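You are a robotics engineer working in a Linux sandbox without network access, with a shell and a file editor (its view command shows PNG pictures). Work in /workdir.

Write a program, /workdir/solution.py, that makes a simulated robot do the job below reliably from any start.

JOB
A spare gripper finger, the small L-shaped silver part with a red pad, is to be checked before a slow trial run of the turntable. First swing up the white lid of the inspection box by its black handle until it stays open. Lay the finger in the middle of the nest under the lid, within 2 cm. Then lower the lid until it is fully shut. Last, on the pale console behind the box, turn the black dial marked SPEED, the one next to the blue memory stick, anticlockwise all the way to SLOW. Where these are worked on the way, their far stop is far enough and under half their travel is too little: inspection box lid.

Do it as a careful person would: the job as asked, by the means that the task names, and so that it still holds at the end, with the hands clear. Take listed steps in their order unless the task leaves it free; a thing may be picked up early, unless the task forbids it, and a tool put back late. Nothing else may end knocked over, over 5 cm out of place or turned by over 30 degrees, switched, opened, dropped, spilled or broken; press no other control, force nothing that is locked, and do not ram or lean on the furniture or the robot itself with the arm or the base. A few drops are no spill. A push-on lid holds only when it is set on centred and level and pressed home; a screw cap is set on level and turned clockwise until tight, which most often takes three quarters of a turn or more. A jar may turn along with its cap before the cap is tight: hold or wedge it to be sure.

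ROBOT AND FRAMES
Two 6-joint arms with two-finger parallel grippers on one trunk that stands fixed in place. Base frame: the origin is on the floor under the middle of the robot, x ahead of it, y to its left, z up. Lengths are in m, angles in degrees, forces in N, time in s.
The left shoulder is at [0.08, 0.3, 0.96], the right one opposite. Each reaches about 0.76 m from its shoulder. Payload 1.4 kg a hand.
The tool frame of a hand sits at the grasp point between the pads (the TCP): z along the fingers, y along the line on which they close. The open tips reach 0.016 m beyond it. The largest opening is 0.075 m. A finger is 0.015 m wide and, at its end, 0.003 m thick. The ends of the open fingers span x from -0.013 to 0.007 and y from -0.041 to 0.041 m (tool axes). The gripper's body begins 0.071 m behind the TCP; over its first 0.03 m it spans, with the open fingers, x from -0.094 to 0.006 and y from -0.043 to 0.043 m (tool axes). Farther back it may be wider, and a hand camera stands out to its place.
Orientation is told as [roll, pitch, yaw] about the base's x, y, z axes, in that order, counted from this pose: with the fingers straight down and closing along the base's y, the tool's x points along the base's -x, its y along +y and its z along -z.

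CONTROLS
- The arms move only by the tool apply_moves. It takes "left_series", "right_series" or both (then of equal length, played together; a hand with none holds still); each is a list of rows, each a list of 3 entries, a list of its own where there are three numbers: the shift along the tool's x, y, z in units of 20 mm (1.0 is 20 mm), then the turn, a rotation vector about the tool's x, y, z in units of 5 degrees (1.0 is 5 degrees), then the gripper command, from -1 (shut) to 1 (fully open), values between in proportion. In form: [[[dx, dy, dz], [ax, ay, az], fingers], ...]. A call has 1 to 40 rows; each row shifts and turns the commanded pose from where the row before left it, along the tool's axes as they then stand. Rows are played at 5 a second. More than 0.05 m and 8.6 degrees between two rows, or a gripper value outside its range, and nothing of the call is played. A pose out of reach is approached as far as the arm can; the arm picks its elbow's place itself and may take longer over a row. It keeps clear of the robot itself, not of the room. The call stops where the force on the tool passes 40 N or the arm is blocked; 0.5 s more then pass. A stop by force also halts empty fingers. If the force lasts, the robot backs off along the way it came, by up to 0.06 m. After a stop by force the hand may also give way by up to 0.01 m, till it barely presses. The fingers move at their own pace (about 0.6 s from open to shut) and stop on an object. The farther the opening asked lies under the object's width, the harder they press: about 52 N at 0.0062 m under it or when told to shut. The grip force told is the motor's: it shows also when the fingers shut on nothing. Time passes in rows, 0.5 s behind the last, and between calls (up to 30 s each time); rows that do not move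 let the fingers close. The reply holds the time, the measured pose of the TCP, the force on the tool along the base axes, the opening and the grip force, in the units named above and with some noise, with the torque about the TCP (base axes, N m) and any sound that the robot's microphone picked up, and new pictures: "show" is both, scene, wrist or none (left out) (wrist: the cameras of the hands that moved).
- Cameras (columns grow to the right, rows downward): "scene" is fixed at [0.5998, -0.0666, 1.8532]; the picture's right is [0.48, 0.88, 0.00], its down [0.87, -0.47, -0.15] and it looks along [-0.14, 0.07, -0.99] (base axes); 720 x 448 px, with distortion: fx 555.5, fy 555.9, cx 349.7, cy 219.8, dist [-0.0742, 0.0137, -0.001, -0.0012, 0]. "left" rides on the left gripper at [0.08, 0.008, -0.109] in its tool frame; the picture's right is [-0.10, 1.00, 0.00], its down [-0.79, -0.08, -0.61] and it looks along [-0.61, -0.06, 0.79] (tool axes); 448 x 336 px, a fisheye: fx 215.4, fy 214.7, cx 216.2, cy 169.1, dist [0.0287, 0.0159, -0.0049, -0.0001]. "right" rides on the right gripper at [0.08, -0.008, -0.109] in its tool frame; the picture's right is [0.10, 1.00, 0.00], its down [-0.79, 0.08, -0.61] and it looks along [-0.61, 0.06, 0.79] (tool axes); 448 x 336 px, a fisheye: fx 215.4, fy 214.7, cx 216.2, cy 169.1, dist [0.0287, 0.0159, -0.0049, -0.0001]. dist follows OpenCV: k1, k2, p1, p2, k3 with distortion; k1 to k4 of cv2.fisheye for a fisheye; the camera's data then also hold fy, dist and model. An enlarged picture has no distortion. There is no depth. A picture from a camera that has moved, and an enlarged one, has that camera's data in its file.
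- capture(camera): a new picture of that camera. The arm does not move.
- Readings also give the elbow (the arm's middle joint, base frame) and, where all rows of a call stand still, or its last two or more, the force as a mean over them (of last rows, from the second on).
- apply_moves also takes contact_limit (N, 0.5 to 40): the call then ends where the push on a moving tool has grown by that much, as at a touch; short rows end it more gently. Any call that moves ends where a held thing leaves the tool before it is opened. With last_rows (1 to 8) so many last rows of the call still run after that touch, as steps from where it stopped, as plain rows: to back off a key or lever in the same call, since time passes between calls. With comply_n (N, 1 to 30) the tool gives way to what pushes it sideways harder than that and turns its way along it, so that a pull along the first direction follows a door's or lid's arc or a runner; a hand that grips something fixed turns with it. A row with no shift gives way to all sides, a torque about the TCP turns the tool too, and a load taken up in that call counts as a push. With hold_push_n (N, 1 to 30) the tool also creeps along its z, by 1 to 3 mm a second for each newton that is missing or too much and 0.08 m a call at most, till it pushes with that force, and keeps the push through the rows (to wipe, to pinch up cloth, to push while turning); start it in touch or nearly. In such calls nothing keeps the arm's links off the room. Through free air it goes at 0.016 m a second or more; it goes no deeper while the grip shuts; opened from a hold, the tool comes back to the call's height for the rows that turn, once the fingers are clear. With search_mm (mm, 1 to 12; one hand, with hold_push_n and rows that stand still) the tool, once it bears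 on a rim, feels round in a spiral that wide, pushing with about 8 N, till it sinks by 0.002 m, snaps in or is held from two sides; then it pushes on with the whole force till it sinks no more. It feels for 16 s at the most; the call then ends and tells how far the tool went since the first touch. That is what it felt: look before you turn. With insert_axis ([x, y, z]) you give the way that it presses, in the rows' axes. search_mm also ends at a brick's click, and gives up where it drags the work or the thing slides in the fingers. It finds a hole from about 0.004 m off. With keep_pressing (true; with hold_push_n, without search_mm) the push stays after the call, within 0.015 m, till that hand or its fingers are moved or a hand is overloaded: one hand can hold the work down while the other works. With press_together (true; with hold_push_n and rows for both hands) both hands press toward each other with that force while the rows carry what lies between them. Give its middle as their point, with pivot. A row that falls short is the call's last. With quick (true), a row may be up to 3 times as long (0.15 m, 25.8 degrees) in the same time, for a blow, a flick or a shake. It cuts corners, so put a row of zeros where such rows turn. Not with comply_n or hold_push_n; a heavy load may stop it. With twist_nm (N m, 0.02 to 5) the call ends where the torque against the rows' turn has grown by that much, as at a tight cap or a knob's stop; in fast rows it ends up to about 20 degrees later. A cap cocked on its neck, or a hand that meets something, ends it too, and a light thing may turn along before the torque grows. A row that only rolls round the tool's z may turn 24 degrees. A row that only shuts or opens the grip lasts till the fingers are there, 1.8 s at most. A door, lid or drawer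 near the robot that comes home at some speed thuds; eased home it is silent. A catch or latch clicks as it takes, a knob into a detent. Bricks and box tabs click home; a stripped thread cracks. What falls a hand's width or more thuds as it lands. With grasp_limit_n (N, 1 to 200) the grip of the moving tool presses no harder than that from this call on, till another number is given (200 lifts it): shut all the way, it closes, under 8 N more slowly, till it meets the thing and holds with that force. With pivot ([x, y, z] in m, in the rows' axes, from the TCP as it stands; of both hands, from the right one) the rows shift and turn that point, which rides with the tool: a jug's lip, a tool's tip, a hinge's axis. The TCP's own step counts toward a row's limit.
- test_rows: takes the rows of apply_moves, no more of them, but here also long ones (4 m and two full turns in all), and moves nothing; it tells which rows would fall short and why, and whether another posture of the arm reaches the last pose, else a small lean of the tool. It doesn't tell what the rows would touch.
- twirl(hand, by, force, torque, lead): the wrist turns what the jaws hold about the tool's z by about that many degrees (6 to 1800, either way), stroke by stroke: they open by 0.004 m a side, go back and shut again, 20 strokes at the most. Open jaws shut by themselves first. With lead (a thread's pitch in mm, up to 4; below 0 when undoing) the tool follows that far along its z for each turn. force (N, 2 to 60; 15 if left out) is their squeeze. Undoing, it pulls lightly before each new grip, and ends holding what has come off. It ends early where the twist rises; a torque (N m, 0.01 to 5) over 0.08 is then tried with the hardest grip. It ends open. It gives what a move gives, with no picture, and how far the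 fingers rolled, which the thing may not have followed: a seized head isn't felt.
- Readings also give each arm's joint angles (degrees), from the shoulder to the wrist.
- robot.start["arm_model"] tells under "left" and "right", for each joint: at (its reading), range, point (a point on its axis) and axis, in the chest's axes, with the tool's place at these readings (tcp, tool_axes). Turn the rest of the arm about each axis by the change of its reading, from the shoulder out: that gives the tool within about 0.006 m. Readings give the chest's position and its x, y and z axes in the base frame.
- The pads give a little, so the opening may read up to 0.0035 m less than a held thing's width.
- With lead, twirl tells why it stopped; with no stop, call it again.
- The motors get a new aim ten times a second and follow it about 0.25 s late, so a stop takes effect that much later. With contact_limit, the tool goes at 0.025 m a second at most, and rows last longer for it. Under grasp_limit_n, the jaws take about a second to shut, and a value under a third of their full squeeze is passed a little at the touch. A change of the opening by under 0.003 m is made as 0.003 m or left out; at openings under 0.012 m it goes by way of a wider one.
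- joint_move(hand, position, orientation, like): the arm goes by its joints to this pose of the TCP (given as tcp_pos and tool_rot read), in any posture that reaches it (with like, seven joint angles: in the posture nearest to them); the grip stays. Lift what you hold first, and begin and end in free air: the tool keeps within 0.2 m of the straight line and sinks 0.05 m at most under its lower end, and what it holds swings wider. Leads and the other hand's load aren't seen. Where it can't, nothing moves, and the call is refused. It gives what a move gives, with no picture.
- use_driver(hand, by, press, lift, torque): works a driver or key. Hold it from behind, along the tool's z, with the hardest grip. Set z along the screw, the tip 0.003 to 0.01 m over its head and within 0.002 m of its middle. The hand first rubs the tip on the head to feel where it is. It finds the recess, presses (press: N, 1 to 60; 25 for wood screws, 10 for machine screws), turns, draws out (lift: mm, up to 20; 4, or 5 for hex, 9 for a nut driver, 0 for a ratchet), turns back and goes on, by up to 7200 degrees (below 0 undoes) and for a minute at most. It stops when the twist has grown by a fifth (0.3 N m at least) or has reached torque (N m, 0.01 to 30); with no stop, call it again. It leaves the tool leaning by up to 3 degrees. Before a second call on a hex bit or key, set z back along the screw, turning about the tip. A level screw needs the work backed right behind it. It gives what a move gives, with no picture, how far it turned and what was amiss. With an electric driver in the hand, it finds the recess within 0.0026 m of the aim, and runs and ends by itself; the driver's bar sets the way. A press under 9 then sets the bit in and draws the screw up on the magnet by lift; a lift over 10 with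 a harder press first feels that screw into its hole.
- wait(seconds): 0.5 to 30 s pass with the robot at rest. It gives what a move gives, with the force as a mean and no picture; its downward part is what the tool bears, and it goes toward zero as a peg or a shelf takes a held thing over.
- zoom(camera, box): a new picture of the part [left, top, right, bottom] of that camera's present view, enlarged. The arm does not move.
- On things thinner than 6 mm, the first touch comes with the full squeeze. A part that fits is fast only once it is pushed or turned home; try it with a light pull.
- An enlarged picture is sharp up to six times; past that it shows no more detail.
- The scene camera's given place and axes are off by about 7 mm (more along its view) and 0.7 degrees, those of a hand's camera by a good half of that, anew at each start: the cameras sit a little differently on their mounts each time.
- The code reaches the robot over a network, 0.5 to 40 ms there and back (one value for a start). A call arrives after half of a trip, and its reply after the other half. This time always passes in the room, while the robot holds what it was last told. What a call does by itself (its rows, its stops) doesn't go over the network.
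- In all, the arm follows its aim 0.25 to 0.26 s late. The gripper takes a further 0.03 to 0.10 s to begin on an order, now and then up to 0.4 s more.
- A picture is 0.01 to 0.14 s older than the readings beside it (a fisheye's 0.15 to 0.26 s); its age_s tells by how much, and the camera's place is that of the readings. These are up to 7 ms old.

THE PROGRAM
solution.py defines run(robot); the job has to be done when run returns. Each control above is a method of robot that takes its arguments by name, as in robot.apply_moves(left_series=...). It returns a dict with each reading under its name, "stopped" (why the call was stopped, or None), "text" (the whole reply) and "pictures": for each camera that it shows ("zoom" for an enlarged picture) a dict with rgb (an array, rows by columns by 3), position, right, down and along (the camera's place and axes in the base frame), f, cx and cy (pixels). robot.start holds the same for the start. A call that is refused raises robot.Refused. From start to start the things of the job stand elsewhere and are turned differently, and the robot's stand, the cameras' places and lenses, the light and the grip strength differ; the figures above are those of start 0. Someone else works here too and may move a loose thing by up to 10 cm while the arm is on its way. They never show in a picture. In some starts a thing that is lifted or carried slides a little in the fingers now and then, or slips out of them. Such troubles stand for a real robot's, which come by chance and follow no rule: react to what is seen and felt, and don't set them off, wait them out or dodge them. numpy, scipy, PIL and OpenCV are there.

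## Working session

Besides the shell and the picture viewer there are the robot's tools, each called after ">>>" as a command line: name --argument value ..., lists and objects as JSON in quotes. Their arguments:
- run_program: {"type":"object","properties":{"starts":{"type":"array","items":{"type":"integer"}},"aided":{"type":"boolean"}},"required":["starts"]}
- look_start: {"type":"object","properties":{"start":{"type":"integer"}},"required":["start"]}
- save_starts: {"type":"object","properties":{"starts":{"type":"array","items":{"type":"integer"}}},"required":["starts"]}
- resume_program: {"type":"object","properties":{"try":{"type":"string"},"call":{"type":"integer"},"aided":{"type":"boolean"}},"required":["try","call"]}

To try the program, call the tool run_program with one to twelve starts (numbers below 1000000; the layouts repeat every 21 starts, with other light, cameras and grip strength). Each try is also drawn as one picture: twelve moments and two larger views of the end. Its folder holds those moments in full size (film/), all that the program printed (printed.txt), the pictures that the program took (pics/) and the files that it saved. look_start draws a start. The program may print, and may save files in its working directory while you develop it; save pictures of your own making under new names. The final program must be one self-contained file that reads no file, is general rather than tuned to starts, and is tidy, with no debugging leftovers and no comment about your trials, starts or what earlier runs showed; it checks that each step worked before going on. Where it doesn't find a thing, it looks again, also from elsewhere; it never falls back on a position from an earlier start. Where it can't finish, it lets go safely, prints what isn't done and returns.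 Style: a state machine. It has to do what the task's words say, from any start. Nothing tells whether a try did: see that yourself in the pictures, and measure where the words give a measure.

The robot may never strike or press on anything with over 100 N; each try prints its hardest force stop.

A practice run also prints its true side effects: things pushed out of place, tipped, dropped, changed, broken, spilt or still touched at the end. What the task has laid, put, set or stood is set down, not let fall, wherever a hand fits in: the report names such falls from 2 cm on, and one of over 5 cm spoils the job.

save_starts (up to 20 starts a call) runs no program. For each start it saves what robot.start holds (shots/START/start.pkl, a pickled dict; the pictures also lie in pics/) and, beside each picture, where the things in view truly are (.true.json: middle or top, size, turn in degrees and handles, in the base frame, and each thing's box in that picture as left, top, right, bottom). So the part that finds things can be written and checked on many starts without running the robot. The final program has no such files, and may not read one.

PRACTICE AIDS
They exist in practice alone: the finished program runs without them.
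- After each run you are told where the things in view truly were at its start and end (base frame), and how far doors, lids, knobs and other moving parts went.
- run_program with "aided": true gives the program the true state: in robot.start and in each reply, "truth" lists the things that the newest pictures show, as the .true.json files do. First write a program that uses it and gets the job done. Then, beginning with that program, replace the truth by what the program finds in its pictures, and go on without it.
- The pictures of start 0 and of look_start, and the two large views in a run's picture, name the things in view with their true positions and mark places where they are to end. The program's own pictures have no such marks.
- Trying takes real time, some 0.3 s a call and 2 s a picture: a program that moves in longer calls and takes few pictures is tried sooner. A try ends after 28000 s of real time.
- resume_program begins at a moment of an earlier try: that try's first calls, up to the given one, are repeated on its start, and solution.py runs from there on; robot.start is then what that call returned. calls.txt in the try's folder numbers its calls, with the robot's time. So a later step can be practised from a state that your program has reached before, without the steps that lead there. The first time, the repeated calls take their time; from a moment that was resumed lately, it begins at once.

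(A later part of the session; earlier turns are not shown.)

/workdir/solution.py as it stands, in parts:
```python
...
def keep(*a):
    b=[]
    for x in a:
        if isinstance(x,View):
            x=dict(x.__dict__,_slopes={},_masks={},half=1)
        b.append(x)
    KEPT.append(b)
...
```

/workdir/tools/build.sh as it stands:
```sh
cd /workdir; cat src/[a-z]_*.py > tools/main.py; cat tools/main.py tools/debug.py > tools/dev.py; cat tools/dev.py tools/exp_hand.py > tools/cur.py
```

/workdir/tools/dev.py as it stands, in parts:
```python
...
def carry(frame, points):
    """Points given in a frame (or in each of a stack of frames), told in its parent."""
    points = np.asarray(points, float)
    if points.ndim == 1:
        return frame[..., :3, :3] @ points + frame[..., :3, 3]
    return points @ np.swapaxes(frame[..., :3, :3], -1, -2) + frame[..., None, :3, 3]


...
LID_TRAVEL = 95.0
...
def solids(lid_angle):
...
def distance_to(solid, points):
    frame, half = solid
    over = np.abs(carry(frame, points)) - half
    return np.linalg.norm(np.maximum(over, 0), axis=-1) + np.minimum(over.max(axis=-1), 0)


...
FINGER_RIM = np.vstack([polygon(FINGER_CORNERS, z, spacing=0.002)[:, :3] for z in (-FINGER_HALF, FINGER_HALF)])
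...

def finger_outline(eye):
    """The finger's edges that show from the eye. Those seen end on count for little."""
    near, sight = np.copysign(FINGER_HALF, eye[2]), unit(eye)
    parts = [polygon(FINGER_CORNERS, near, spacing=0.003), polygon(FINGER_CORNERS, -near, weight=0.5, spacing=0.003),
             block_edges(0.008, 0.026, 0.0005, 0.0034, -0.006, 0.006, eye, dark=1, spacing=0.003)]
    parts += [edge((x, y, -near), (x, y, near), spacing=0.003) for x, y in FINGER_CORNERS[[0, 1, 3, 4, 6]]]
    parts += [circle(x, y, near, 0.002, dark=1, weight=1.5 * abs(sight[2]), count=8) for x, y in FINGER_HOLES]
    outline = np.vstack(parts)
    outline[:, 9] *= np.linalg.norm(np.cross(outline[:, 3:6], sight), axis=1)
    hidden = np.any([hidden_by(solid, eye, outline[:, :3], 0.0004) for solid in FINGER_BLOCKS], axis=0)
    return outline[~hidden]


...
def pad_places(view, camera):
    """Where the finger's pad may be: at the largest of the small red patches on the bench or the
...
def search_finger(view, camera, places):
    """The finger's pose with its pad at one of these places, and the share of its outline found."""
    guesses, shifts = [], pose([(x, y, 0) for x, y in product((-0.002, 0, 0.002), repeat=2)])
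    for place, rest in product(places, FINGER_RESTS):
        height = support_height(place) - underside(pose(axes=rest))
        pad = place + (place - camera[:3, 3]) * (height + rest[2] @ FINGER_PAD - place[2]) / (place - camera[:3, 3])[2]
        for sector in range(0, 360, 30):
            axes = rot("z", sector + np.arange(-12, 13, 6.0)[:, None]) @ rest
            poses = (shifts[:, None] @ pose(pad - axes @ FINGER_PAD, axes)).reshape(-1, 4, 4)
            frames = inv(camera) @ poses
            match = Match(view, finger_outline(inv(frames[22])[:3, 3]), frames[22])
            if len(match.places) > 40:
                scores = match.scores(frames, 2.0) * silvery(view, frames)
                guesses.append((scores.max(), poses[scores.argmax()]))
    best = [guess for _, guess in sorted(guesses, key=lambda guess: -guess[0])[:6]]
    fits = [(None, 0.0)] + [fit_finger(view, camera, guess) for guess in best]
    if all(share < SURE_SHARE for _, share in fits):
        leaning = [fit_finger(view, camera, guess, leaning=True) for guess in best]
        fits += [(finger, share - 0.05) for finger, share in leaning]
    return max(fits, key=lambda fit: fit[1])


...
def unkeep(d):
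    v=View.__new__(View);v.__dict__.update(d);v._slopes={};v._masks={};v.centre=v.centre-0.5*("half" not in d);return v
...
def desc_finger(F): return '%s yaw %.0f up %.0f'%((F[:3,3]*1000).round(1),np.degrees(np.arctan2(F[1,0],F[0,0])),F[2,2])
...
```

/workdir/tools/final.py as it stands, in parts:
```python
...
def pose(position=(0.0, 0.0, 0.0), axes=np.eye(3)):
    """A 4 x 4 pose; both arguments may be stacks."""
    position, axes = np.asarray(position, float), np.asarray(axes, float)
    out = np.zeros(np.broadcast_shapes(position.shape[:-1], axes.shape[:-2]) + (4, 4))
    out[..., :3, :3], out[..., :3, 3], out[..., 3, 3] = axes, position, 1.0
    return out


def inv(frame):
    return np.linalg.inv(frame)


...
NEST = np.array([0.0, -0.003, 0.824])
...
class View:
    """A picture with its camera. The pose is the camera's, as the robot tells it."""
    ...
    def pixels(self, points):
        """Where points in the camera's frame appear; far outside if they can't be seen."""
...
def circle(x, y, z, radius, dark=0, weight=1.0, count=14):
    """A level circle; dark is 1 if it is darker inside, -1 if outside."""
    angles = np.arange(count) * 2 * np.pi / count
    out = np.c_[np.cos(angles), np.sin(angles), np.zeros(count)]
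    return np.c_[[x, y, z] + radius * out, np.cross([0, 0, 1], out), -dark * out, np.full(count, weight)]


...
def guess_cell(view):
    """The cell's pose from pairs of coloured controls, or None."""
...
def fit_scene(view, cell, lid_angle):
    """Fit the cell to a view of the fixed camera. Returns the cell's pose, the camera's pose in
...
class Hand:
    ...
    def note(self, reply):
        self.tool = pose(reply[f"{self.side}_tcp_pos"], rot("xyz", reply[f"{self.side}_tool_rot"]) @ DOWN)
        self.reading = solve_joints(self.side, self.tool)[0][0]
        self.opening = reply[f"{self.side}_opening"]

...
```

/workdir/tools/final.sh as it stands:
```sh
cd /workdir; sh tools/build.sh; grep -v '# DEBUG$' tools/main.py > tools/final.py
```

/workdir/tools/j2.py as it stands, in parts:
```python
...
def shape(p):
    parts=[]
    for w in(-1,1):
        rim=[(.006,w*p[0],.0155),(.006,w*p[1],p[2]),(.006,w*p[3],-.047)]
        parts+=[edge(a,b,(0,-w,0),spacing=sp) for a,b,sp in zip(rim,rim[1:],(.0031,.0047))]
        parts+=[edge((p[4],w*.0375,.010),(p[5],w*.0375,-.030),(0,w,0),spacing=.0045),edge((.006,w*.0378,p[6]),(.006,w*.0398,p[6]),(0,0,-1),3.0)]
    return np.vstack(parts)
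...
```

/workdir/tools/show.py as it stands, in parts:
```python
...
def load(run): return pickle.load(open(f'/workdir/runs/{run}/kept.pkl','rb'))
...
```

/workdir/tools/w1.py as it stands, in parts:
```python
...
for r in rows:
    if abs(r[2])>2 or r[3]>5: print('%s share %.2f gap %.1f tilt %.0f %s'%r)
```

```bash
cd /workdir && export OMP_NUM_THREADS=1 OPENBLAS_NUM_THREADS=1 && python3 - <<'EOF'
p='src/e_find.py';s=open(p).read()
old='''        fits += [(finger, share - 0.05) for finger, share in leaning]
'''
new='''        fits += [(finger, share - 0.05 - 20 * off_support(finger)) for finger, share in leaning]
'''
assert old in s
s=s.replace(old,new)
old='''def finger_outline(eye):'''
new='''def off_support(finger):
    """How far the finger at this pose would float over what it rests on, or sink into it."""
    rim = carry(finger, FINGER_RIM)
    return abs(min(distance_to(solid, rim).min() for solid in solids(LID_TRAVEL).values()))


def finger_outline(eye):'''
assert s.count(old)==1
open(p,'w').write(s.replace(old,new))
EOF
sh tools/final.sh && python3 tools/lint.py | tail -2
cat > tools/w2.py <<'EOF'
import sys,glob,pickle
sys.path.insert(0,'tools')
from dev import *
for f in sys.argv[1:]:
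    for k in pickle.load(open(f+'/kept.pkl','rb')):
        if k[0]=='tile':
            v=unkeep(k[1]);F,s=search_finger(v,k[2],pad_places(v,k[2]))
            if F is not None or k[3] is not None: print(f[5:],'was %.2f now %.2f'%(k[4],s),None if F is None else desc_finger(F))
EOF
timeout 500 python3 tools/w2.py runs/044_start608 runs/039_start608 runs/039_start562
```

```text
unused attrs set()
undefined set() 1601
044_start608 was 0.34 now 0.28 [ 78.2 100.8 839.9] yaw -143 up -1
044_start608 was 0.36 now 0.36 [155.9 176.9 807.1] yaw 0 up 1
044_start608 was 0.38 now 0.38 [ 80.4 209.9 808.2] yaw -3 up 1
044_start608 was 0.39 now 0.39 [ -3.9  -1.7 832.4] yaw -69 up 1
039_start608 was 0.53 now 0.53 [154.  176.9 808. ] yaw 0 up 1
039_start608 was 0.54 now 0.54 [ 77.8 209.4 808. ] yaw 2 up 1
039_start608 was 0.46 now 0.46 [  4.8  -2.  831.5] yaw -71 up 1
039_start562 was 0.47 now 0.47 [  1.6 154.5 807.9] yaw -0 up 1
039_start562 was 0.47 now 0.47 [ -0.9  -3.5 831.7] yaw -61 up 1
```

```bash
cd /workdir && cp tools/final.py solution.py && python3 -c "
import ast;s=open('solution.py').read();ast.parse(s)
print(max(map(len,s.split('\n'))), [w for w in ('DEBUG','open(','pickle','truth','note(\'','keep(') if w in s])"; grep -n "open(" solution.py; grep -n "print(" solution.py; md5sum solution.py
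```

```text
120 []
1584:            print(f"An attempt to {state.value} failed: {trouble}.")
1591:            print("Done: the finger is in the nest, the lid is shut and SPEED is at SLOW.")
1600:    print("Not done:", "; ".join(task.value for task in undone) or "nothing")
974612adbf5b03319c1bccb38b03872c  solution.py
```

>>> run_program --starts '[2100,2102,2104,2106,2108,2110,2112,2114,2116,2118,2120]'

```text
start 2100: the program ran to its end; ended at 241 s after 86 calls; force stops 0; side effects: none; picture: runs/045_start2100/film.png
truly, at the start (base frame, m): inspection box lid middle [0.59, 0.016, 0.874], turned to -0.0 degrees (shut 0.0, open 95.0); gripper finger middle [0.698, 0.267, 0.808], turned -90.0 degrees; speed dial middle [0.582, -0.306, 0.872], turned to 50.0 degrees (shut 0.0, open 100.0); memory stick middle [0.52, -0.306, 0.89], turned -180.0 degrees; save button middle [0.528, -0.195, 0.863], slid to -0.0 (shut 0.0, open 0.003); check button middle [0.54, 0.103, 0.831], slid to -0.0 (shut 0.0, open 0.003); reset button middle [0.58, -0.195, 0.863], slid to -0.0 (shut 0.0, open 0.003); home button middle [0.632, -0.195, 0.863], slid to -0.0 (shut 0.0, open 0.003); direction dial middle [0.664, -0.306, 0.872], turned to 0.0 degrees (shut 0.0, open 90.0); socket screw middle [0.722, 0.095, 0.805], turned 68.0 degrees; start button middle [0.684, -0.195, 0.863], slid to -0.0 (shut 0.0, open 0.003); mode dial middle [0.741, -0.306, 0.872], turned to 0.0 degrees (shut 0.0, open 90.0); socket screw middle [0.728, 0.028, 0.805], turned -112.0 degrees
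truly, at the end (base frame, m): inspection box lid middle [0.59, 0.016, 0.874], turned to -0.0 degrees (shut 0.0, open 95.0); gripper finger middle [0.587, 0.017, 0.832], turned -160.0 degrees; inspection box nest top [0.59, 0.013, 0.824], turned -180.0 degrees; speed dial middle [0.582, -0.306, 0.872], turned to -0.0 degrees (shut 0.0, open 100.0); memory stick middle [0.52, -0.306, 0.89], turned -180.0 degrees; save button middle [0.528, -0.195, 0.863], slid to -0.0 (shut 0.0, open 0.003); reset button middle [0.58, -0.195, 0.863], slid to -0.0 (shut 0.0, open 0.003); check button middle [0.54, 0.103, 0.831], slid to -0.0 (shut 0.0, open 0.003); home button middle [0.632, -0.195, 0.863], slid to -0.0 (shut 0.0, open 0.003); direction dial middle [0.664, -0.306, 0.872], turned to 0.0 degrees (shut 0.0, open 90.0); start button middle [0.684, -0.195, 0.863], slid to -0.0 (shut 0.0, open 0.003)
truly, parts that move: inspection box lid turns from 0 (shut) to 95 (open) degrees: -0 at the start, -0 to 95 on the way, -0 at the end; speed dial turns from 0 (shut) to 100 (open) degrees: 50 at the start, -0 to 50 on the way, -0 at the end; save button slides from 0 (shut) to 3 (open) mm: -0 at the start, -0 to -0 on the way, -0 at the end; check button slides from 0 (shut) to 3 (open) mm: -0 at the start, -0 to -0 on the way, -0 at the end; reset button slides from 0 (shut) to 3 (open) mm: -0 at the start, -0 to -0 on the way, -0 at the end; home button slides from 0 (shut) to 3 (open) mm: -0 at the start, -0 to -0 on the way, -0 at the end; direction dial turns from 0 (shut) to 90 (open) degrees: 0 at the start, 0 to 0 on the way, 0 at the end; start button slides from 0 (shut) to 3 (open) mm: -0 at the start, -0 to -0 on the way, -0 at the end
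Done: the finger is in the nest, the lid is shut and SPEED is at SLOW.

start 2102: the program ran to its end; ended at 246 s after 84 calls; force stops 0; side effects: none; picture: runs/045_start2102/film.png
truly, at the start (base frame, m): inspection box lid middle [0.64, 0.116, 0.874], turned to -0.0 degrees (shut 0.0, open 95.0); gripper finger middle [0.721, 0.332, 0.808], turned -90.0 degrees; speed dial middle [0.632, -0.206, 0.872], turned to 50.0 degrees (shut 0.0, open 100.0); check button middle [0.59, 0.203, 0.831], slid to -0.0 (shut 0.0, open 0.003); memory stick middle [0.57, -0.206, 0.89], turned -180.0 degrees; save button middle [0.578, -0.095, 0.863], slid to -0.0 (shut 0.0, open 0.003); reset button middle [0.63, -0.095, 0.863], slid to -0.0 (shut 0.0, open 0.003); socket screw middle [0.772, 0.195, 0.805], turned 68.0 degrees; direction dial middle [0.714, -0.206, 0.872], turned to 0.0 degrees (shut 0.0, open 90.0); home button middle [0.682, -0.095, 0.863], slid to -0.0 (shut 0.0, open 0.003); socket screw middle [0.778, 0.128, 0.805], turned -112.0 degrees
truly, at the end (base frame, m): inspection box lid middle [0.64, 0.116, 0.874], turned to -0.0 degrees (shut 0.0, open 95.0); speed dial middle [0.632, -0.206, 0.872], turned to -0.0 degrees (shut 0.0, open 100.0); memory stick middle [0.57, -0.206, 0.89], turned -180.0 degrees; check button middle [0.59, 0.203, 0.831], slid to -0.0 (shut 0.0, open 0.003); save button middle [0.578, -0.095, 0.863], slid to -0.0 (shut 0.0, open 0.003); reset button middle [0.63, -0.095, 0.863], slid to -0.0 (shut 0.0, open 0.003); direction dial middle [0.714, -0.206, 0.872], turned to 0.0 degrees (shut 0.0, open 90.0)
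truly, parts that move: inspection box lid turns from 0 (shut) to 95 (open) degrees: -0 at the start, -0 to 95 on the way, -0 at the end; speed dial turns from 0 (shut) to 100 (open) degrees: 50 at the start, -0 to 50 on the way, -0 at the end; check button slides from 0 (shut) to 3 (open) mm: -0 at the start, -0 to -0 on the way, -0 at the end; save button slides from 0 (shut) to 3 (open) mm: -0 at the start, -0 to -0 on the way, -0 at the end; reset button slides from 0 (shut) to 3 (open) mm: -0 at the start, -0 to -0 on the way, -0 at the end; direction dial turns from 0 (shut) to 90 (open) degrees: 0 at the start, 0 to 0 on the way, 0 at the end; home button slides from 0 (shut) to 3 (open) mm: -0 at the start, -0 to -0 on the way, -0 at the end; start button slides from 0 (shut) to 3 (open) mm: -0 at the start, -0 to -0 on the way, -0 at the end
Done: the finger is in the nest, the lid is shut and SPEED is at SLOW.

start 2104: the program ran to its end; ended at 246 s after 87 calls; force stops 0; side effects: none; picture: runs/045_start2104/film.png
truly, at the start (base frame, m): inspection box lid middle [0.59, 0.066, 0.874], turned to -0.0 degrees (shut 0.0, open 95.0); gripper finger middle [0.592, 0.317, 0.808], turned -90.0 degrees; speed dial middle [0.582, -0.256, 0.872], turned to 50.0 degrees (shut 0.0, open 100.0); check button middle [0.54, 0.153, 0.831], slid to -0.0 (shut 0.0, open 0.003); memory stick middle [0.52, -0.256, 0.89], turned -180.0 degrees; save button middle [0.528, -0.145, 0.863], slid to -0.0 (shut 0.0, open 0.003); reset button middle [0.58, -0.145, 0.863], slid to -0.0 (shut 0.0, open 0.003); direction dial middle [0.664, -0.256, 0.872], turned to 0.0 degrees (shut 0.0, open 90.0); home button middle [0.632, -0.145, 0.863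], slid to -0.0 (shut 0.0, open 0.003); socket screw middle [0.722, 0.145, 0.805], turned 68.0 degrees; socket screw middle [0.728, 0.078, 0.805], turned -112.0 degrees; start button middle [0.684, -0.145, 0.863], slid to -0.0 (shut 0.0, open 0.003); mode dial middle [0.741, -0.256, 0.872], turned to 0.0 degrees (shut 0.0, open 90.0)
truly, at the end (base frame, m): inspection box lid middle [0.59, 0.066, 0.874], turned to -0.0 degrees (shut 0.0, open 95.0); gripper finger middle [0.591, 0.067, 0.832], turned -161.0 degrees; inspection box nest top [0.59, 0.063, 0.824], turned -180.0 degrees; speed dial middle [0.582, -0.256, 0.872], turned to -0.0 degrees (shut 0.0, open 100.0); memory stick middle [0.52, -0.256, 0.89], turned -180.0 degrees; save button middle [0.528, -0.145, 0.863], slid to -0.0 (shut 0.0, open 0.003); check button middle [0.54, 0.153, 0.831], slid to -0.0 (shut 0.0, open 0.003); reset button middle [0.58, -0.145, 0.863], slid to -0.0 (shut 0.0, open 0.003); home button middle [0.632, -0.145, 0.863], slid to -0.0 (shut 0.0, open 0.003); direction dial middle [0.664, -0.256, 0.872], turned to 0.0 degrees (shut 0.0, open 90.0); start button middle [0.684, -0.145, 0.863], slid to -0.0 (shut 0.0, open 0.003)
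truly, parts that move: inspection box lid turns from 0 (shut) to 95 (open) degrees: -0 at the start, -0 to 95 on the way, -0 at the end; speed dial turns from 0 (shut) to 100 (open) degrees: 50 at the start, -0 to 50 on the way, -0 at the end; check button slides from 0 (shut) to 3 (open) mm: -0 at the start, -0 to -0 on the way, -0 at the end; save button slides from 0 (shut) to 3 (open) mm: -0 at the start, -0 to -0 on the way, -0 at the end; reset button slides from 0 (shut) to 3 (open) mm: -0 at the start, -0 to -0 on the way, -0 at the end; direction dial turns from 0 (shut) to 90 (open) degrees: 0 at the start, 0 to 0 on the way, 0 at the end; home button slides from 0 (shut) to 3 (open) mm: -0 at the start, -0 to -0 on the way, -0 at the end; start button slides from 0 (shut) to 3 (open) mm: -0 at the start, -0 to -0 on the way, -0 at the end
An attempt to pick up the finger failed: the finger is no longer where it was.
Done: the finger is in the nest, the lid is shut and SPEED is at SLOW.

start 2106: the program ran to its end; ended at 278 s after 100 calls; force stops 0; side effects: none; picture: runs/045_start2106/film.png
truly, at the start (base frame, m): inspection box lid middle [0.59, 0.016, 0.874], turned to -0.0 degrees (shut 0.0, open 95.0); gripper finger middle [0.664, 0.235, 0.808], turned -90.0 degrees; speed dial middle [0.582, -0.306, 0.872], turned to 50.0 degrees (shut 0.0, open 100.0); memory stick middle [0.52, -0.306, 0.89], turned -180.0 degrees; save button middle [0.528, -0.195, 0.863], slid to -0.0 (shut 0.0, open 0.003); check button middle [0.54, 0.103, 0.831], slid to -0.0 (shut 0.0, open 0.003); reset button middle [0.58, -0.195, 0.863], slid to -0.0 (shut 0.0, open 0.003); home button middle [0.632, -0.195, 0.863], slid to -0.0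 (shut 0.0, open 0.003); direction dial middle [0.664, -0.306, 0.872], turned to 0.0 degrees (shut 0.0, open 90.0); start button middle [0.684, -0.195, 0.863], slid to -0.0 (shut 0.0, open 0.003); socket screw middle [0.722, 0.095, 0.805], turned 68.0 degrees; mode dial middle [0.741, -0.306, 0.872], turned to 0.0 degrees (shut 0.0, open 90.0); socket screw middle [0.728, 0.028, 0.805], turned -112.0 degrees
truly, at the end (base frame, m): inspection box lid middle [0.59, 0.016, 0.874], turned to -0.0 degrees (shut 0.0, open 95.0); gripper finger middle [0.589, 0.016, 0.832], turned -160.0 degrees; inspection box nest top [0.59, 0.013, 0.824], turned -180.0 degrees; speed dial middle [0.582, -0.306, 0.872], turned to -0.0 degrees (shut 0.0, open 100.0); memory stick middle [0.52, -0.306, 0.89], turned -180.0 degrees; save button middle [0.528, -0.195, 0.863], slid to -0.0 (shut 0.0, open 0.003); reset button middle [0.58, -0.195, 0.863], slid to -0.0 (shut 0.0, open 0.003); check button middle [0.54, 0.103, 0.831], slid to -0.0 (shut 0.0, open 0.003); home button middle [0.632, -0.195, 0.863], slid to -0.0 (shut 0.0, open 0.003); direction dial middle [0.664, -0.306, 0.872], turned to 0.0 degrees (shut 0.0, open 90.0); start button middle [0.684, -0.195, 0.863], slid to -0.0 (shut 0.0, open 0.003)
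truly, parts that move: inspection box lid turns from 0 (shut) to 95 (open) degrees: -0 at the start, -0 to 95 on the way, -0 at the end; speed dial turns from 0 (shut) to 100 (open) degrees: 50 at the start, -0 to 50 on the way, -0 at the end; save button slides from 0 (shut) to 3 (open) mm: -0 at the start, -0 to -0 on the way, -0 at the end; check button slides from 0 (shut) to 3 (open) mm: -0 at the start, -0 to -0 on the way, -0 at the end; reset button slides from 0 (shut) to 3 (open) mm: -0 at the start, -0 to -0 on the way, -0 at the end; home button slides from 0 (shut) to 3 (open) mm: -0 at the start, -0 to -0 on the way, -0 at the end; direction dial turns from 0 (shut) to 90 (open) degrees: 0 at the start, 0 to 0 on the way, 0 at the end; start button slides from 0 (shut) to 3 (open) mm: -0 at the start, -0 to -0 on the way, -0 at the end
An attempt to lay the finger in the nest failed: the left arm stopped short (stopped in row 5 (left hand): the held thing left the tool; the commanded pose is now the measured one).
Done: the finger is in the nest, the lid is shut and SPEED is at SLOW.

start 2108: the program ran to its end; ended at 271 s after 99 calls; force stops 0; side effects: none; picture: runs/045_start2108/film.png
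truly, at the start (base frame, m): inspection box lid middle [0.59, 0.066, 0.874], turned to -0.0 degrees (shut 0.0, open 95.0); gripper finger middle [0.745, 0.294, 0.808], turned -90.0 degrees; speed dial middle [0.582, -0.256, 0.872], turned to 50.0 degrees (shut 0.0, open 100.0); check button middle [0.54, 0.153, 0.831], slid to -0.0 (shut 0.0, open 0.003); memory stick middle [0.52, -0.256, 0.89], turned -180.0 degrees; save button middle [0.528, -0.145, 0.863], slid to -0.0 (shut 0.0, open 0.003); reset button middle [0.58, -0.145, 0.863], slid to -0.0 (shut 0.0, open 0.003); direction dial middle [0.664, -0.256, 0.872], turned to 0.0 degrees (shut 0.0, open 90.0); home button middle [0.632, -0.145, 0.863], slid to -0.0 (shut 0.0, open 0.003); socket screw middle [0.722, 0.145, 0.805], turned 68.0 degrees; socket screw middle [0.728, 0.078, 0.805], turned -112.0 degrees; start button middle [0.684, -0.145, 0.863], slid to -0.0 (shut 0.0, open 0.003); mode dial middle [0.741, -0.256, 0.872], turned to 0.0 degrees (shut 0.0, open 90.0)
truly, at the end (base frame, m): inspection box lid middle [0.59, 0.066, 0.874], turned to -0.0 degrees (shut 0.0, open 95.0); gripper finger middle [0.586, 0.064, 0.832], turned -159.0 degrees; inspection box nest top [0.59, 0.063, 0.824], turned -180.0 degrees; speed dial middle [0.582, -0.256, 0.872], turned to -0.0 degrees (shut 0.0, open 100.0); memory stick middle [0.52, -0.256, 0.89], turned -180.0 degrees; save button middle [0.528, -0.145, 0.863], slid to -0.0 (shut 0.0, open 0.003); check button middle [0.54, 0.153, 0.831], slid to -0.0 (shut 0.0, open 0.003); reset button middle [0.58, -0.145, 0.863], slid to -0.0 (shut 0.0, open 0.003); home button middle [0.632, -0.145, 0.863], slid to -0.0 (shut 0.0, open 0.003); direction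 dial middle [0.664, -0.256, 0.872], turned to 0.0 degrees (shut 0.0, open 90.0); start button middle [0.684, -0.145, 0.863], slid to -0.0 (shut 0.0, open 0.003)
truly, parts that move: inspection box lid turns from 0 (shut) to 95 (open) degrees: -0 at the start, -0 to 95 on the way, -0 at the end; speed dial turns from 0 (shut) to 100 (open) degrees: 50 at the start, -0 to 50 on the way, -0 at the end; check button slides from 0 (shut) to 3 (open) mm: -0 at the start, -0 to -0 on the way, -0 at the end; save button slides from 0 (shut) to 3 (open) mm: -0 at the start, -0 to -0 on the way, -0 at the end; reset button slides from 0 (shut) to 3 (open) mm: -0 at the start, -0 to -0 on the way, -0 at the end; direction dial turns from 0 (shut) to 90 (open) degrees: 0 at the start, 0 to 0 on the way, 0 at the end; home button slides from 0 (shut) to 3 (open) mm: -0 at the start, -0 to -0 on the way, -0 at the end; start button slides from 0 (shut) to 3 (open) mm: -0 at the start, -0 to -0 on the way, -0 at the end
An attempt to lay the finger in the nest failed: the left arm stopped short (stopped in row 4 (left hand): the held thing left the tool; the commanded pose is now the measured one).
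Done: the finger is in the nest, the lid is shut and SPEED is at SLOW.

start 2110: the program ran to its end; ended at 231 s after 82 calls; force stops 0; side effects: none; picture: runs/045_start2110/film.png
truly, at the start (base frame, m): inspection box lid middle [0.59, 0.066, 0.874], turned to -0.0 degrees (shut 0.0, open 95.0); gripper finger middle [0.648, 0.247, 0.808], turned -90.0 degrees; speed dial middle [0.582, -0.256, 0.872], turned to 50.0 degrees (shut 0.0, open 100.0); check button middle [0.54, 0.153, 0.831], slid to -0.0 (shut 0.0, open 0.003); memory stick middle [0.52, -0.256, 0.89], turned -180.0 degrees; save button middle [0.528, -0.145, 0.863], slid to -0.0 (shut 0.0, open 0.003); reset button middle [0.58, -0.145, 0.863], slid to -0.0 (shut 0.0, open 0.003); direction dial middle [0.664, -0.256, 0.872], turned to 0.0 degrees (shut 0.0, open 90.0); home button middle [0.632, -0.145, 0.863], slid to -0.0 (shut 0.0, open 0.003); socket screw middle [0.722, 0.145, 0.805], turned 68.0 degrees; socket screw middle [0.728, 0.078, 0.805], turned -112.0 degrees; start button middle [0.684, -0.145, 0.863], slid to -0.0 (shut 0.0, open 0.003); mode dial middle [0.741, -0.256, 0.872], turned to 0.0 degrees (shut 0.0, open 90.0)
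truly, at the end (base frame, m): inspection box lid middle [0.59, 0.066, 0.874], turned to -0.0 degrees (shut 0.0, open 95.0); gripper finger middle [0.591, 0.065, 0.832], turned -160.0 degrees; inspection box nest top [0.59, 0.063, 0.824], turned -180.0 degrees; speed dial middle [0.582, -0.256, 0.872], turned to -0.0 degrees (shut 0.0, open 100.0); memory stick middle [0.52, -0.256, 0.89], turned -180.0 degrees; save button middle [0.528, -0.145, 0.863], slid to -0.0 (shut 0.0, open 0.003); check button middle [0.54, 0.153, 0.831], slid to -0.0 (shut 0.0, open 0.003); reset button middle [0.58, -0.145, 0.863], slid to -0.0 (shut 0.0, open 0.003); home button middle [0.632, -0.145, 0.863], slid to -0.0 (shut 0.0, open 0.003); direction dial middle [0.664, -0.256, 0.872], turned to 0.0 degrees (shut 0.0, open 90.0); start button middle [0.684, -0.145, 0.863], slid to -0.0 (shut 0.0, open 0.003)
truly, parts that move: inspection box lid turns from 0 (shut) to 95 (open) degrees: -0 at the start, -0 to 95 on the way, -0 at the end; speed dial turns from 0 (shut) to 100 (open) degrees: 50 at the start, -0 to 50 on the way, -0 at the end; check button slides from 0 (shut) to 3 (open) mm: -0 at the start, -0 to -0 on the way, -0 at the end; save button slides from 0 (shut) to 3 (open) mm: -0 at the start, -0 to -0 on the way, -0 at the end; reset button slides from 0 (shut) to 3 (open) mm: -0 at the start, -0 to -0 on the way, -0 at the end; direction dial turns from 0 (shut) to 90 (open) degrees: 0 at the start, 0 to 0 on the way, 0 at the end; home button slides from 0 (shut) to 3 (open) mm: -0 at the start, -0 to -0 on the way, -0 at the end; start button slides from 0 (shut) to 3 (open) mm: -0 at the start, -0 to -0 on the way, -0 at the end
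Done: the finger is in the nest, the lid is shut and SPEED is at SLOW.

start 2112: the program ran to its end; ended at 254 s after 91 calls; force stops 0; side effects: none; picture: runs/045_start2112/film.png
truly, at the start (base frame, m): inspection box lid middle [0.59, 0.016, 0.874], turned to -0.0 degrees (shut 0.0, open 95.0); gripper finger middle [0.653, 0.235, 0.808], turned -90.0 degrees; speed dial middle [0.582, -0.306, 0.872], turned to 50.0 degrees (shut 0.0, open 100.0); memory stick middle [0.52, -0.306, 0.89], turned -180.0 degrees; save button middle [0.528, -0.195, 0.863], slid to -0.0 (shut 0.0, open 0.003); check button middle [0.54, 0.103, 0.831], slid to -0.0 (shut 0.0, open 0.003); reset button middle [0.58, -0.195, 0.863], slid to -0.0 (shut 0.0, open 0.003); home button middle [0.632, -0.195, 0.863], slid to -0.0 (shut 0.0, open 0.003); direction dial middle [0.664, -0.306, 0.872], turned to 0.0 degrees (shut 0.0, open 90.0); start button middle [0.684, -0.195, 0.863], slid to -0.0 (shut 0.0, open 0.003); socket screw middle [0.722, 0.095, 0.805], turned 68.0 degrees; mode dial middle [0.741, -0.306, 0.872], turned to 0.0 degrees (shut 0.0, open 90.0); socket screw middle [0.728, 0.028, 0.805], turned -112.0 degrees
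truly, at the end (base frame, m): inspection box lid middle [0.59, 0.016, 0.874], turned to -0.0 degrees (shut 0.0, open 95.0); gripper finger middle [0.586, 0.011, 0.832], turned -171.0 degrees; inspection box nest top [0.59, 0.013, 0.824], turned -180.0 degrees; speed dial middle [0.582, -0.306, 0.872], turned to -0.0 degrees (shut 0.0, open 100.0); memory stick middle [0.52, -0.306, 0.89], turned -180.0 degrees; save button middle [0.528, -0.195, 0.863], slid to -0.0 (shut 0.0, open 0.003); reset button middle [0.58, -0.195, 0.863], slid to -0.0 (shut 0.0, open 0.003); check button middle [0.54, 0.103, 0.831], slid to -0.0 (shut 0.0, open 0.003); home button middle [0.632, -0.195, 0.863], slid to -0.0 (shut 0.0, open 0.003); direction dial middle [0.664, -0.306, 0.872], turned to 0.0 degrees (shut 0.0, open 90.0); start button middle [0.684, -0.195, 0.863], slid to -0.0 (shut 0.0, open 0.003)
truly, parts that move: inspection box lid turns from 0 (shut) to 95 (open) degrees: -0 at the start, -0 to 95 on the way, -0 at the end; speed dial turns from 0 (shut) to 100 (open) degrees: 50 at the start, -0 to 50 on the way, -0 at the end; save button slides from 0 (shut) to 3 (open) mm: -0 at the start, -0 to -0 on the way, -0 at the end; check button slides from 0 (shut) to 3 (open) mm: -0 at the start, -0 to -0 on the way, -0 at the end; reset button slides from 0 (shut) to 3 (open) mm: -0 at the start, -0 to -0 on the way, -0 at the end; home button slides from 0 (shut) to 3 (open) mm: -0 at the start, -0 to -0 on the way, -0 at the end; direction dial turns from 0 (shut) to 90 (open) degrees: 0 at the start, 0 to 0 on the way, 0 at the end; start button slides from 0 (shut) to 3 (open) mm: -0 at the start, -0 to -0 on the way, -0 at the end
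An attempt to pick up the finger failed: the finger is no longer where it was.
Done: the finger is in the nest, the lid is shut and SPEED is at SLOW.

start 2114: the program ran to its end; ended at 254 s after 85 calls; force stops 0; side effects: none; picture: runs/045_start2114/film.png
truly, at the start (base frame, m): inspection box lid middle [0.59, 0.116, 0.874], turned to -0.0 degrees (shut 0.0, open 95.0); gripper finger middle [0.735, 0.292, 0.808], turned -90.0 degrees; speed dial middle [0.582, -0.206, 0.872], turned to 50.0 degrees (shut 0.0, open 100.0); check button middle [0.54, 0.203, 0.831], slid to -0.0 (shut 0.0, open 0.003); memory stick middle [0.52, -0.206, 0.89], turned -180.0 degrees; save button middle [0.528, -0.095, 0.863], slid to -0.0 (shut 0.0, open 0.003); reset button middle [0.58, -0.095, 0.863], slid to -0.0 (shut 0.0, open 0.003); socket screw middle [0.722, 0.195, 0.805], turned 68.0 degrees; direction dial middle [0.664, -0.206, 0.872], turned to 0.0 degrees (shut 0.0, open 90.0); socket screw middle [0.728, 0.128, 0.805], turned -112.0 degrees; home button middle [0.632, -0.095, 0.863], slid to -0.0 (shut 0.0, open 0.003); start button middle [0.684, -0.095, 0.863], slid to -0.0 (shut 0.0, open 0.003); mode dial middle [0.741, -0.206, 0.872], turned to 0.0 degrees (shut 0.0, open 90.0)
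truly, at the end (base frame, m): inspection box lid middle [0.59, 0.116, 0.874], turned to -0.0 degrees (shut 0.0, open 95.0); speed dial middle [0.582, -0.206, 0.872], turned to -0.0 degrees (shut 0.0, open 100.0); memory stick middle [0.52, -0.206, 0.89], turned -180.0 degrees; check button middle [0.54, 0.203, 0.831], slid to -0.0 (shut 0.0, open 0.003); save button middle [0.528, -0.095, 0.863], slid to -0.0 (shut 0.0, open 0.003); reset button middle [0.58, -0.095, 0.863], slid to -0.0 (shut 0.0, open 0.003); direction dial middle [0.664, -0.206, 0.872], turned to 0.0 degrees (shut 0.0, open 90.0); home button middle [0.632, -0.095, 0.863], slid to -0.0 (shut 0.0, open 0.003)
truly, parts that move: inspection box lid turns from 0 (shut) to 95 (open) degrees: -0 at the start, -0 to 95 on the way, -0 at the end; speed dial turns from 0 (shut) to 100 (open) degrees: 50 at the start, -0 to 50.1 on the way, -0 at the end; check button slides from 0 (shut) to 3 (open) mm: -0 at the start, -0 to -0 on the way, -0 at the end; save button slides from 0 (shut) to 3 (open) mm: -0 at the start, -0 to -0 on the way, -0 at the end; reset button slides from 0 (shut) to 3 (open) mm: -0 at the start, -0 to -0 on the way, -0 at the end; direction dial turns from 0 (shut) to 90 (open) degrees: 0 at the start, 0 to 0 on the way, 0 at the end; home button slides from 0 (shut) to 3 (open) mm: -0 at the start, -0 to -0 on the way, -0 at the end; start button slides from 0 (shut) to 3 (open) mm: -0 at the start, -0 to -0 on the way, -0 at the end
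Done: the finger is in the nest, the lid is shut and SPEED is at SLOW.

start 2116: the program ran to its end; ended at 246 s after 83 calls; force stops 0; side effects: none; picture: runs/045_start2116/film.png
truly, at the start (base frame, m): inspection box lid middle [0.64, 0.116, 0.874], turned to -0.0 degrees (shut 0.0, open 95.0); gripper finger middle [0.642, 0.271, 0.808], turned -90.0 degrees; speed dial middle [0.632, -0.206, 0.872], turned to 50.0 degrees (shut 0.0, open 100.0); check button middle [0.59, 0.203, 0.831], slid to -0.0 (shut 0.0, open 0.003); memory stick middle [0.57, -0.206, 0.89], turned -180.0 degrees; save button middle [0.578, -0.095, 0.863], slid to -0.0 (shut 0.0, open 0.003); reset button middle [0.63, -0.095, 0.863], slid to -0.0 (shut 0.0, open 0.003); socket screw middle [0.772, 0.195, 0.805], turned 68.0 degrees; direction dial middle [0.714, -0.206, 0.872], turned to 0.0 degrees (shut 0.0, open 90.0); socket screw middle [0.778, 0.128, 0.805], turned -112.0 degrees; home button middle [0.682, -0.095, 0.863], slid to -0.0 (shut 0.0, open 0.003)
truly, at the end (base frame, m): inspection box lid middle [0.64, 0.116, 0.874], turned to -0.0 degrees (shut 0.0, open 95.0); speed dial middle [0.632, -0.206, 0.872], turned to -0.0 degrees (shut 0.0, open 100.0); memory stick middle [0.57, -0.206, 0.89], turned -180.0 degrees; check button middle [0.59, 0.203, 0.831], slid to -0.0 (shut 0.0, open 0.003); save button middle [0.578, -0.095, 0.863], slid to -0.0 (shut 0.0, open 0.003); reset button middle [0.63, -0.095, 0.863], slid to -0.0 (shut 0.0, open 0.003); direction dial middle [0.714, -0.206, 0.872], turned to 0.0 degrees (shut 0.0, open 90.0)
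truly, parts that move: inspection box lid turns from 0 (shut) to 95 (open) degrees: -0 at the start, -0 to 95 on the way, -0 at the end; speed dial turns from 0 (shut) to 100 (open) degrees: 50 at the start, -0 to 50 on the way, -0 at the end; check button slides from 0 (shut) to 3 (open) mm: -0 at the start, -0 to -0 on the way, -0 at the end; save button slides from 0 (shut) to 3 (open) mm: -0 at the start, -0 to -0 on the way, -0 at the end; reset button slides from 0 (shut) to 3 (open) mm: -0 at the start, -0 to -0 on the way, -0 at the end; direction dial turns from 0 (shut) to 90 (open) degrees: 0 at the start, 0 to 0 on the way, 0 at the end; home button slides from 0 (shut) to 3 (open) mm: -0 at the start, -0 to -0 on the way, -0 at the end; start button slides from 0 (shut) to 3 (open) mm: -0 at the start, -0 to -0 on the way, -0 at the end
Done: the finger is in the nest, the lid is shut and SPEED is at SLOW.

start 2118: the program ran to its end; ended at 241 s after 84 calls; force stops 0; side effects: none; picture: runs/045_start2118/film.png
truly, at the start (base frame, m): inspection box lid middle [0.59, 0.066, 0.874], turned to -0.0 degrees (shut 0.0, open 95.0); gripper finger middle [0.737, 0.24, 0.808], turned -90.0 degrees; speed dial middle [0.582, -0.256, 0.872], turned to 50.0 degrees (shut 0.0, open 100.0); check button middle [0.54, 0.153, 0.831], slid to -0.0 (shut 0.0, open 0.003); memory stick middle [0.52, -0.256, 0.89], turned -180.0 degrees; save button middle [0.528, -0.145, 0.863], slid to -0.0 (shut 0.0, open 0.003); reset button middle [0.58, -0.145, 0.863], slid to -0.0 (shut 0.0, open 0.003); direction dial middle [0.664, -0.256, 0.872], turned to 0.0 degrees (shut 0.0, open 90.0); home button middle [0.632, -0.145, 0.863],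 slid to -0.0 (shut 0.0, open 0.003); socket screw middle [0.722, 0.145, 0.805], turned 68.0 degrees; socket screw middle [0.728, 0.078, 0.805], turned -112.0 degrees; start button middle [0.684, -0.145, 0.863], slid to -0.0 (shut 0.0, open 0.003); mode dial middle [0.741, -0.256, 0.872], turned to 0.0 degrees (shut 0.0, open 90.0)
truly, at the end (base frame, m): inspection box lid middle [0.59, 0.066, 0.874], turned to -0.0 degrees (shut 0.0, open 95.0); gripper finger middle [0.592, 0.065, 0.832], turned -171.0 degrees; inspection box nest top [0.59, 0.063, 0.824], turned -180.0 degrees; speed dial middle [0.582, -0.256, 0.872], turned to -0.0 degrees (shut 0.0, open 100.0); memory stick middle [0.52, -0.256, 0.89], turned -180.0 degrees; save button middle [0.528, -0.145, 0.863], slid to -0.0 (shut 0.0, open 0.003); check button middle [0.54, 0.153, 0.831], slid to -0.0 (shut 0.0, open 0.003); reset button middle [0.58, -0.145, 0.863], slid to -0.0 (shut 0.0, open 0.003); home button middle [0.632, -0.145, 0.863], slid to -0.0 (shut 0.0, open 0.003); direction dial middle [0.664, -0.256, 0.872], turned to 0.0 degrees (shut 0.0, open 90.0); start button middle [0.684, -0.145, 0.863], slid to -0.0 (shut 0.0, open 0.003)
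truly, parts that move: inspection box lid turns from 0 (shut) to 95 (open) degrees: -0 at the start, -0 to 95 on the way, -0 at the end; speed dial turns from 0 (shut) to 100 (open) degrees: 50 at the start, -0 to 50 on the way, -0 at the end; check button slides from 0 (shut) to 3 (open) mm: -0 at the start, -0 to -0 on the way, -0 at the end; save button slides from 0 (shut) to 3 (open) mm: -0 at the start, -0 to -0 on the way, -0 at the end; reset button slides from 0 (shut) to 3 (open) mm: -0 at the start, -0 to -0 on the way, -0 at the end; direction dial turns from 0 (shut) to 90 (open) degrees: 0 at the start, 0 to 0 on the way, 0 at the end; home button slides from 0 (shut) to 3 (open) mm: -0 at the start, -0 to -0 on the way, -0 at the end; start button slides from 0 (shut) to 3 (open) mm: -0 at the start, -0 to -0 on the way, -0 at the end
Done: the finger is in the nest, the lid is shut and SPEED is at SLOW.

start 2120: the program ran to its end; ended at 270 s after 95 calls; force stops 0; side effects: none; picture: runs/045_start2120/film.png
truly, at the start (base frame, m): inspection box lid middle [0.59, 0.016, 0.874], turned to -0.0 degrees (shut 0.0, open 95.0); gripper finger middle [0.744, 0.193, 0.808], turned -90.0 degrees; speed dial middle [0.582, -0.306, 0.872], turned to 50.0 degrees (shut 0.0, open 100.0); memory stick middle [0.52, -0.306, 0.89], turned -180.0 degrees; check button middle [0.54, 0.103, 0.831], slid to -0.0 (shut 0.0, open 0.003); save button middle [0.528, -0.195, 0.863], slid to -0.0 (shut 0.0, open 0.003); reset button middle [0.58, -0.195, 0.863], slid to -0.0 (shut 0.0, open 0.003); home button middle [0.632, -0.195, 0.863], slid to -0.0 (shut 0.0, open 0.003); direction dial middle [0.664, -0.306, 0.872], turned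 to 0.0 degrees (shut 0.0, open 90.0); socket screw middle [0.722, 0.095, 0.805], turned 68.0 degrees; start button middle [0.684, -0.195, 0.863], slid to -0.0 (shut 0.0, open 0.003); mode dial middle [0.741, -0.306, 0.872], turned to 0.0 degrees (shut 0.0, open 90.0); socket screw middle [0.728, 0.028, 0.805], turned -112.0 degrees
truly, at the end (base frame, m): inspection box lid middle [0.59, 0.016, 0.874], turned to -0.0 degrees (shut 0.0, open 95.0); gripper finger middle [0.593, 0.016, 0.832], turned -162.0 degrees; inspection box nest top [0.59, 0.013, 0.824], turned -180.0 degrees; speed dial middle [0.582, -0.306, 0.872], turned to -0.0 degrees (shut 0.0, open 100.0); memory stick middle [0.52, -0.306, 0.89], turned -180.0 degrees; save button middle [0.528, -0.195, 0.863], slid to -0.0 (shut 0.0, open 0.003); reset button middle [0.58, -0.195, 0.863], slid to -0.0 (shut 0.0, open 0.003); check button middle [0.54, 0.103, 0.831], slid to -0.0 (shut 0.0, open 0.003); home button middle [0.632, -0.195, 0.863], slid to -0.0 (shut 0.0, open 0.003); direction dial middle [0.664, -0.306, 0.872], turned to 0.0 degrees (shut 0.0, open 90.0); start button middle [0.684, -0.195, 0.863], slid to -0.0 (shut 0.0, open 0.003)
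truly, parts that move: inspection box lid turns from 0 (shut) to 95 (open) degrees: -0 at the start, -0 to 95 on the way, -0 at the end; speed dial turns from 0 (shut) to 100 (open) degrees: 50 at the start, -0 to 50 on the way, -0 at the end; check button slides from 0 (shut) to 3 (open) mm: -0 at the start, -0 to -0 on the way, -0 at the end; save button slides from 0 (shut) to 3 (open) mm: -0 at the start, -0 to -0 on the way, -0 at the end; reset button slides from 0 (shut) to 3 (open) mm: -0 at the start, -0 to -0 on the way, -0 at the end; home button slides from 0 (shut) to 3 (open) mm: -0 at the start, -0 to -0 on the way, -0 at the end; direction dial turns from 0 (shut) to 90 (open) degrees: 0 at the start, 0 to 0 on the way, 0 at the end; start button slides from 0 (shut) to 3 (open) mm: -0 at the start, -0 to -0 on the way, -0 at the end
Done: the finger is in the nest, the lid is shut and SPEED is at SLOW.
```

```bash
cd /workdir && cat > tools/w3.py <<'EOF'
import sys,glob,json,os
sys.path.insert(0,'tools')
from final import *
from PIL import Image
def load(p):
    d=json.load(open(p[:-4]+'.json'));d['rgb']=np.array(Image.open(p).convert('RGB'));return View(d)
out=[]
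for r in sys.argv[1:]:
    sc=load(r+'/pics/000_scene.png');cell,cam,sh=fit_scene(sc,guess_cell(sc),0.0)
    zs=[p for p in sorted(glob.glob(r+'/pics/*_zoom.png')) if np.linalg.norm(load(p).pose[:3,3]-sc.pose[:3,3])<0.01]
    v=load(zs[-1]);F,s=search_finger(v,cam,pad_places(v,cam))
    print(r,os.path.basename(zs[-1]),'share %.2f'%s,'off middle %.1f mm'%(1000*np.linalg.norm(F[:2,3]-NEST[:2])),'z %.1f up %.2f'%(F[2,3]*1000,F[2,2]))
    im=v.rgb.copy();c=circle(*NEST[:2],0.832,0.02,count=60)[:,:3]
    cv2.polylines(im,[np.rint(v.pixels(carry(inv(cam),c))).astype(np.int32)],True,(0,255,0),1)
    x,y=np.rint(v.pixels(carry(inv(cam),NEST))).astype(int);h=im.shape[0]*2//5
    im=cv2.copyMakeBorder(im,h,h,h,h,0)[y:y+2*h,x:x+2*h]
    im=cv2.resize(im,(320,320));cv2.putText(im,r.split('start')[1],(5,20),0,0.6,(255,255,0),2);out.append(im)
Image.fromarray(np.hstack(out)).save('view/nest.png')
EOF
OMP_NUM_THREADS=1 timeout 300 python3 tools/w3.py runs/045_start2102 runs/045_start2114 runs/045_start2116
```

```text
runs/045_start2102 057_zoom.png share 0.47 off middle 2.2 mm z 831.6 up 1.00
runs/045_start2114 057_zoom.png share 0.48 off middle 5.8 mm z 831.8 up 1.00
runs/045_start2116 056_zoom.png share 0.49 off middle 6.4 mm z 831.7 up 1.00
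```

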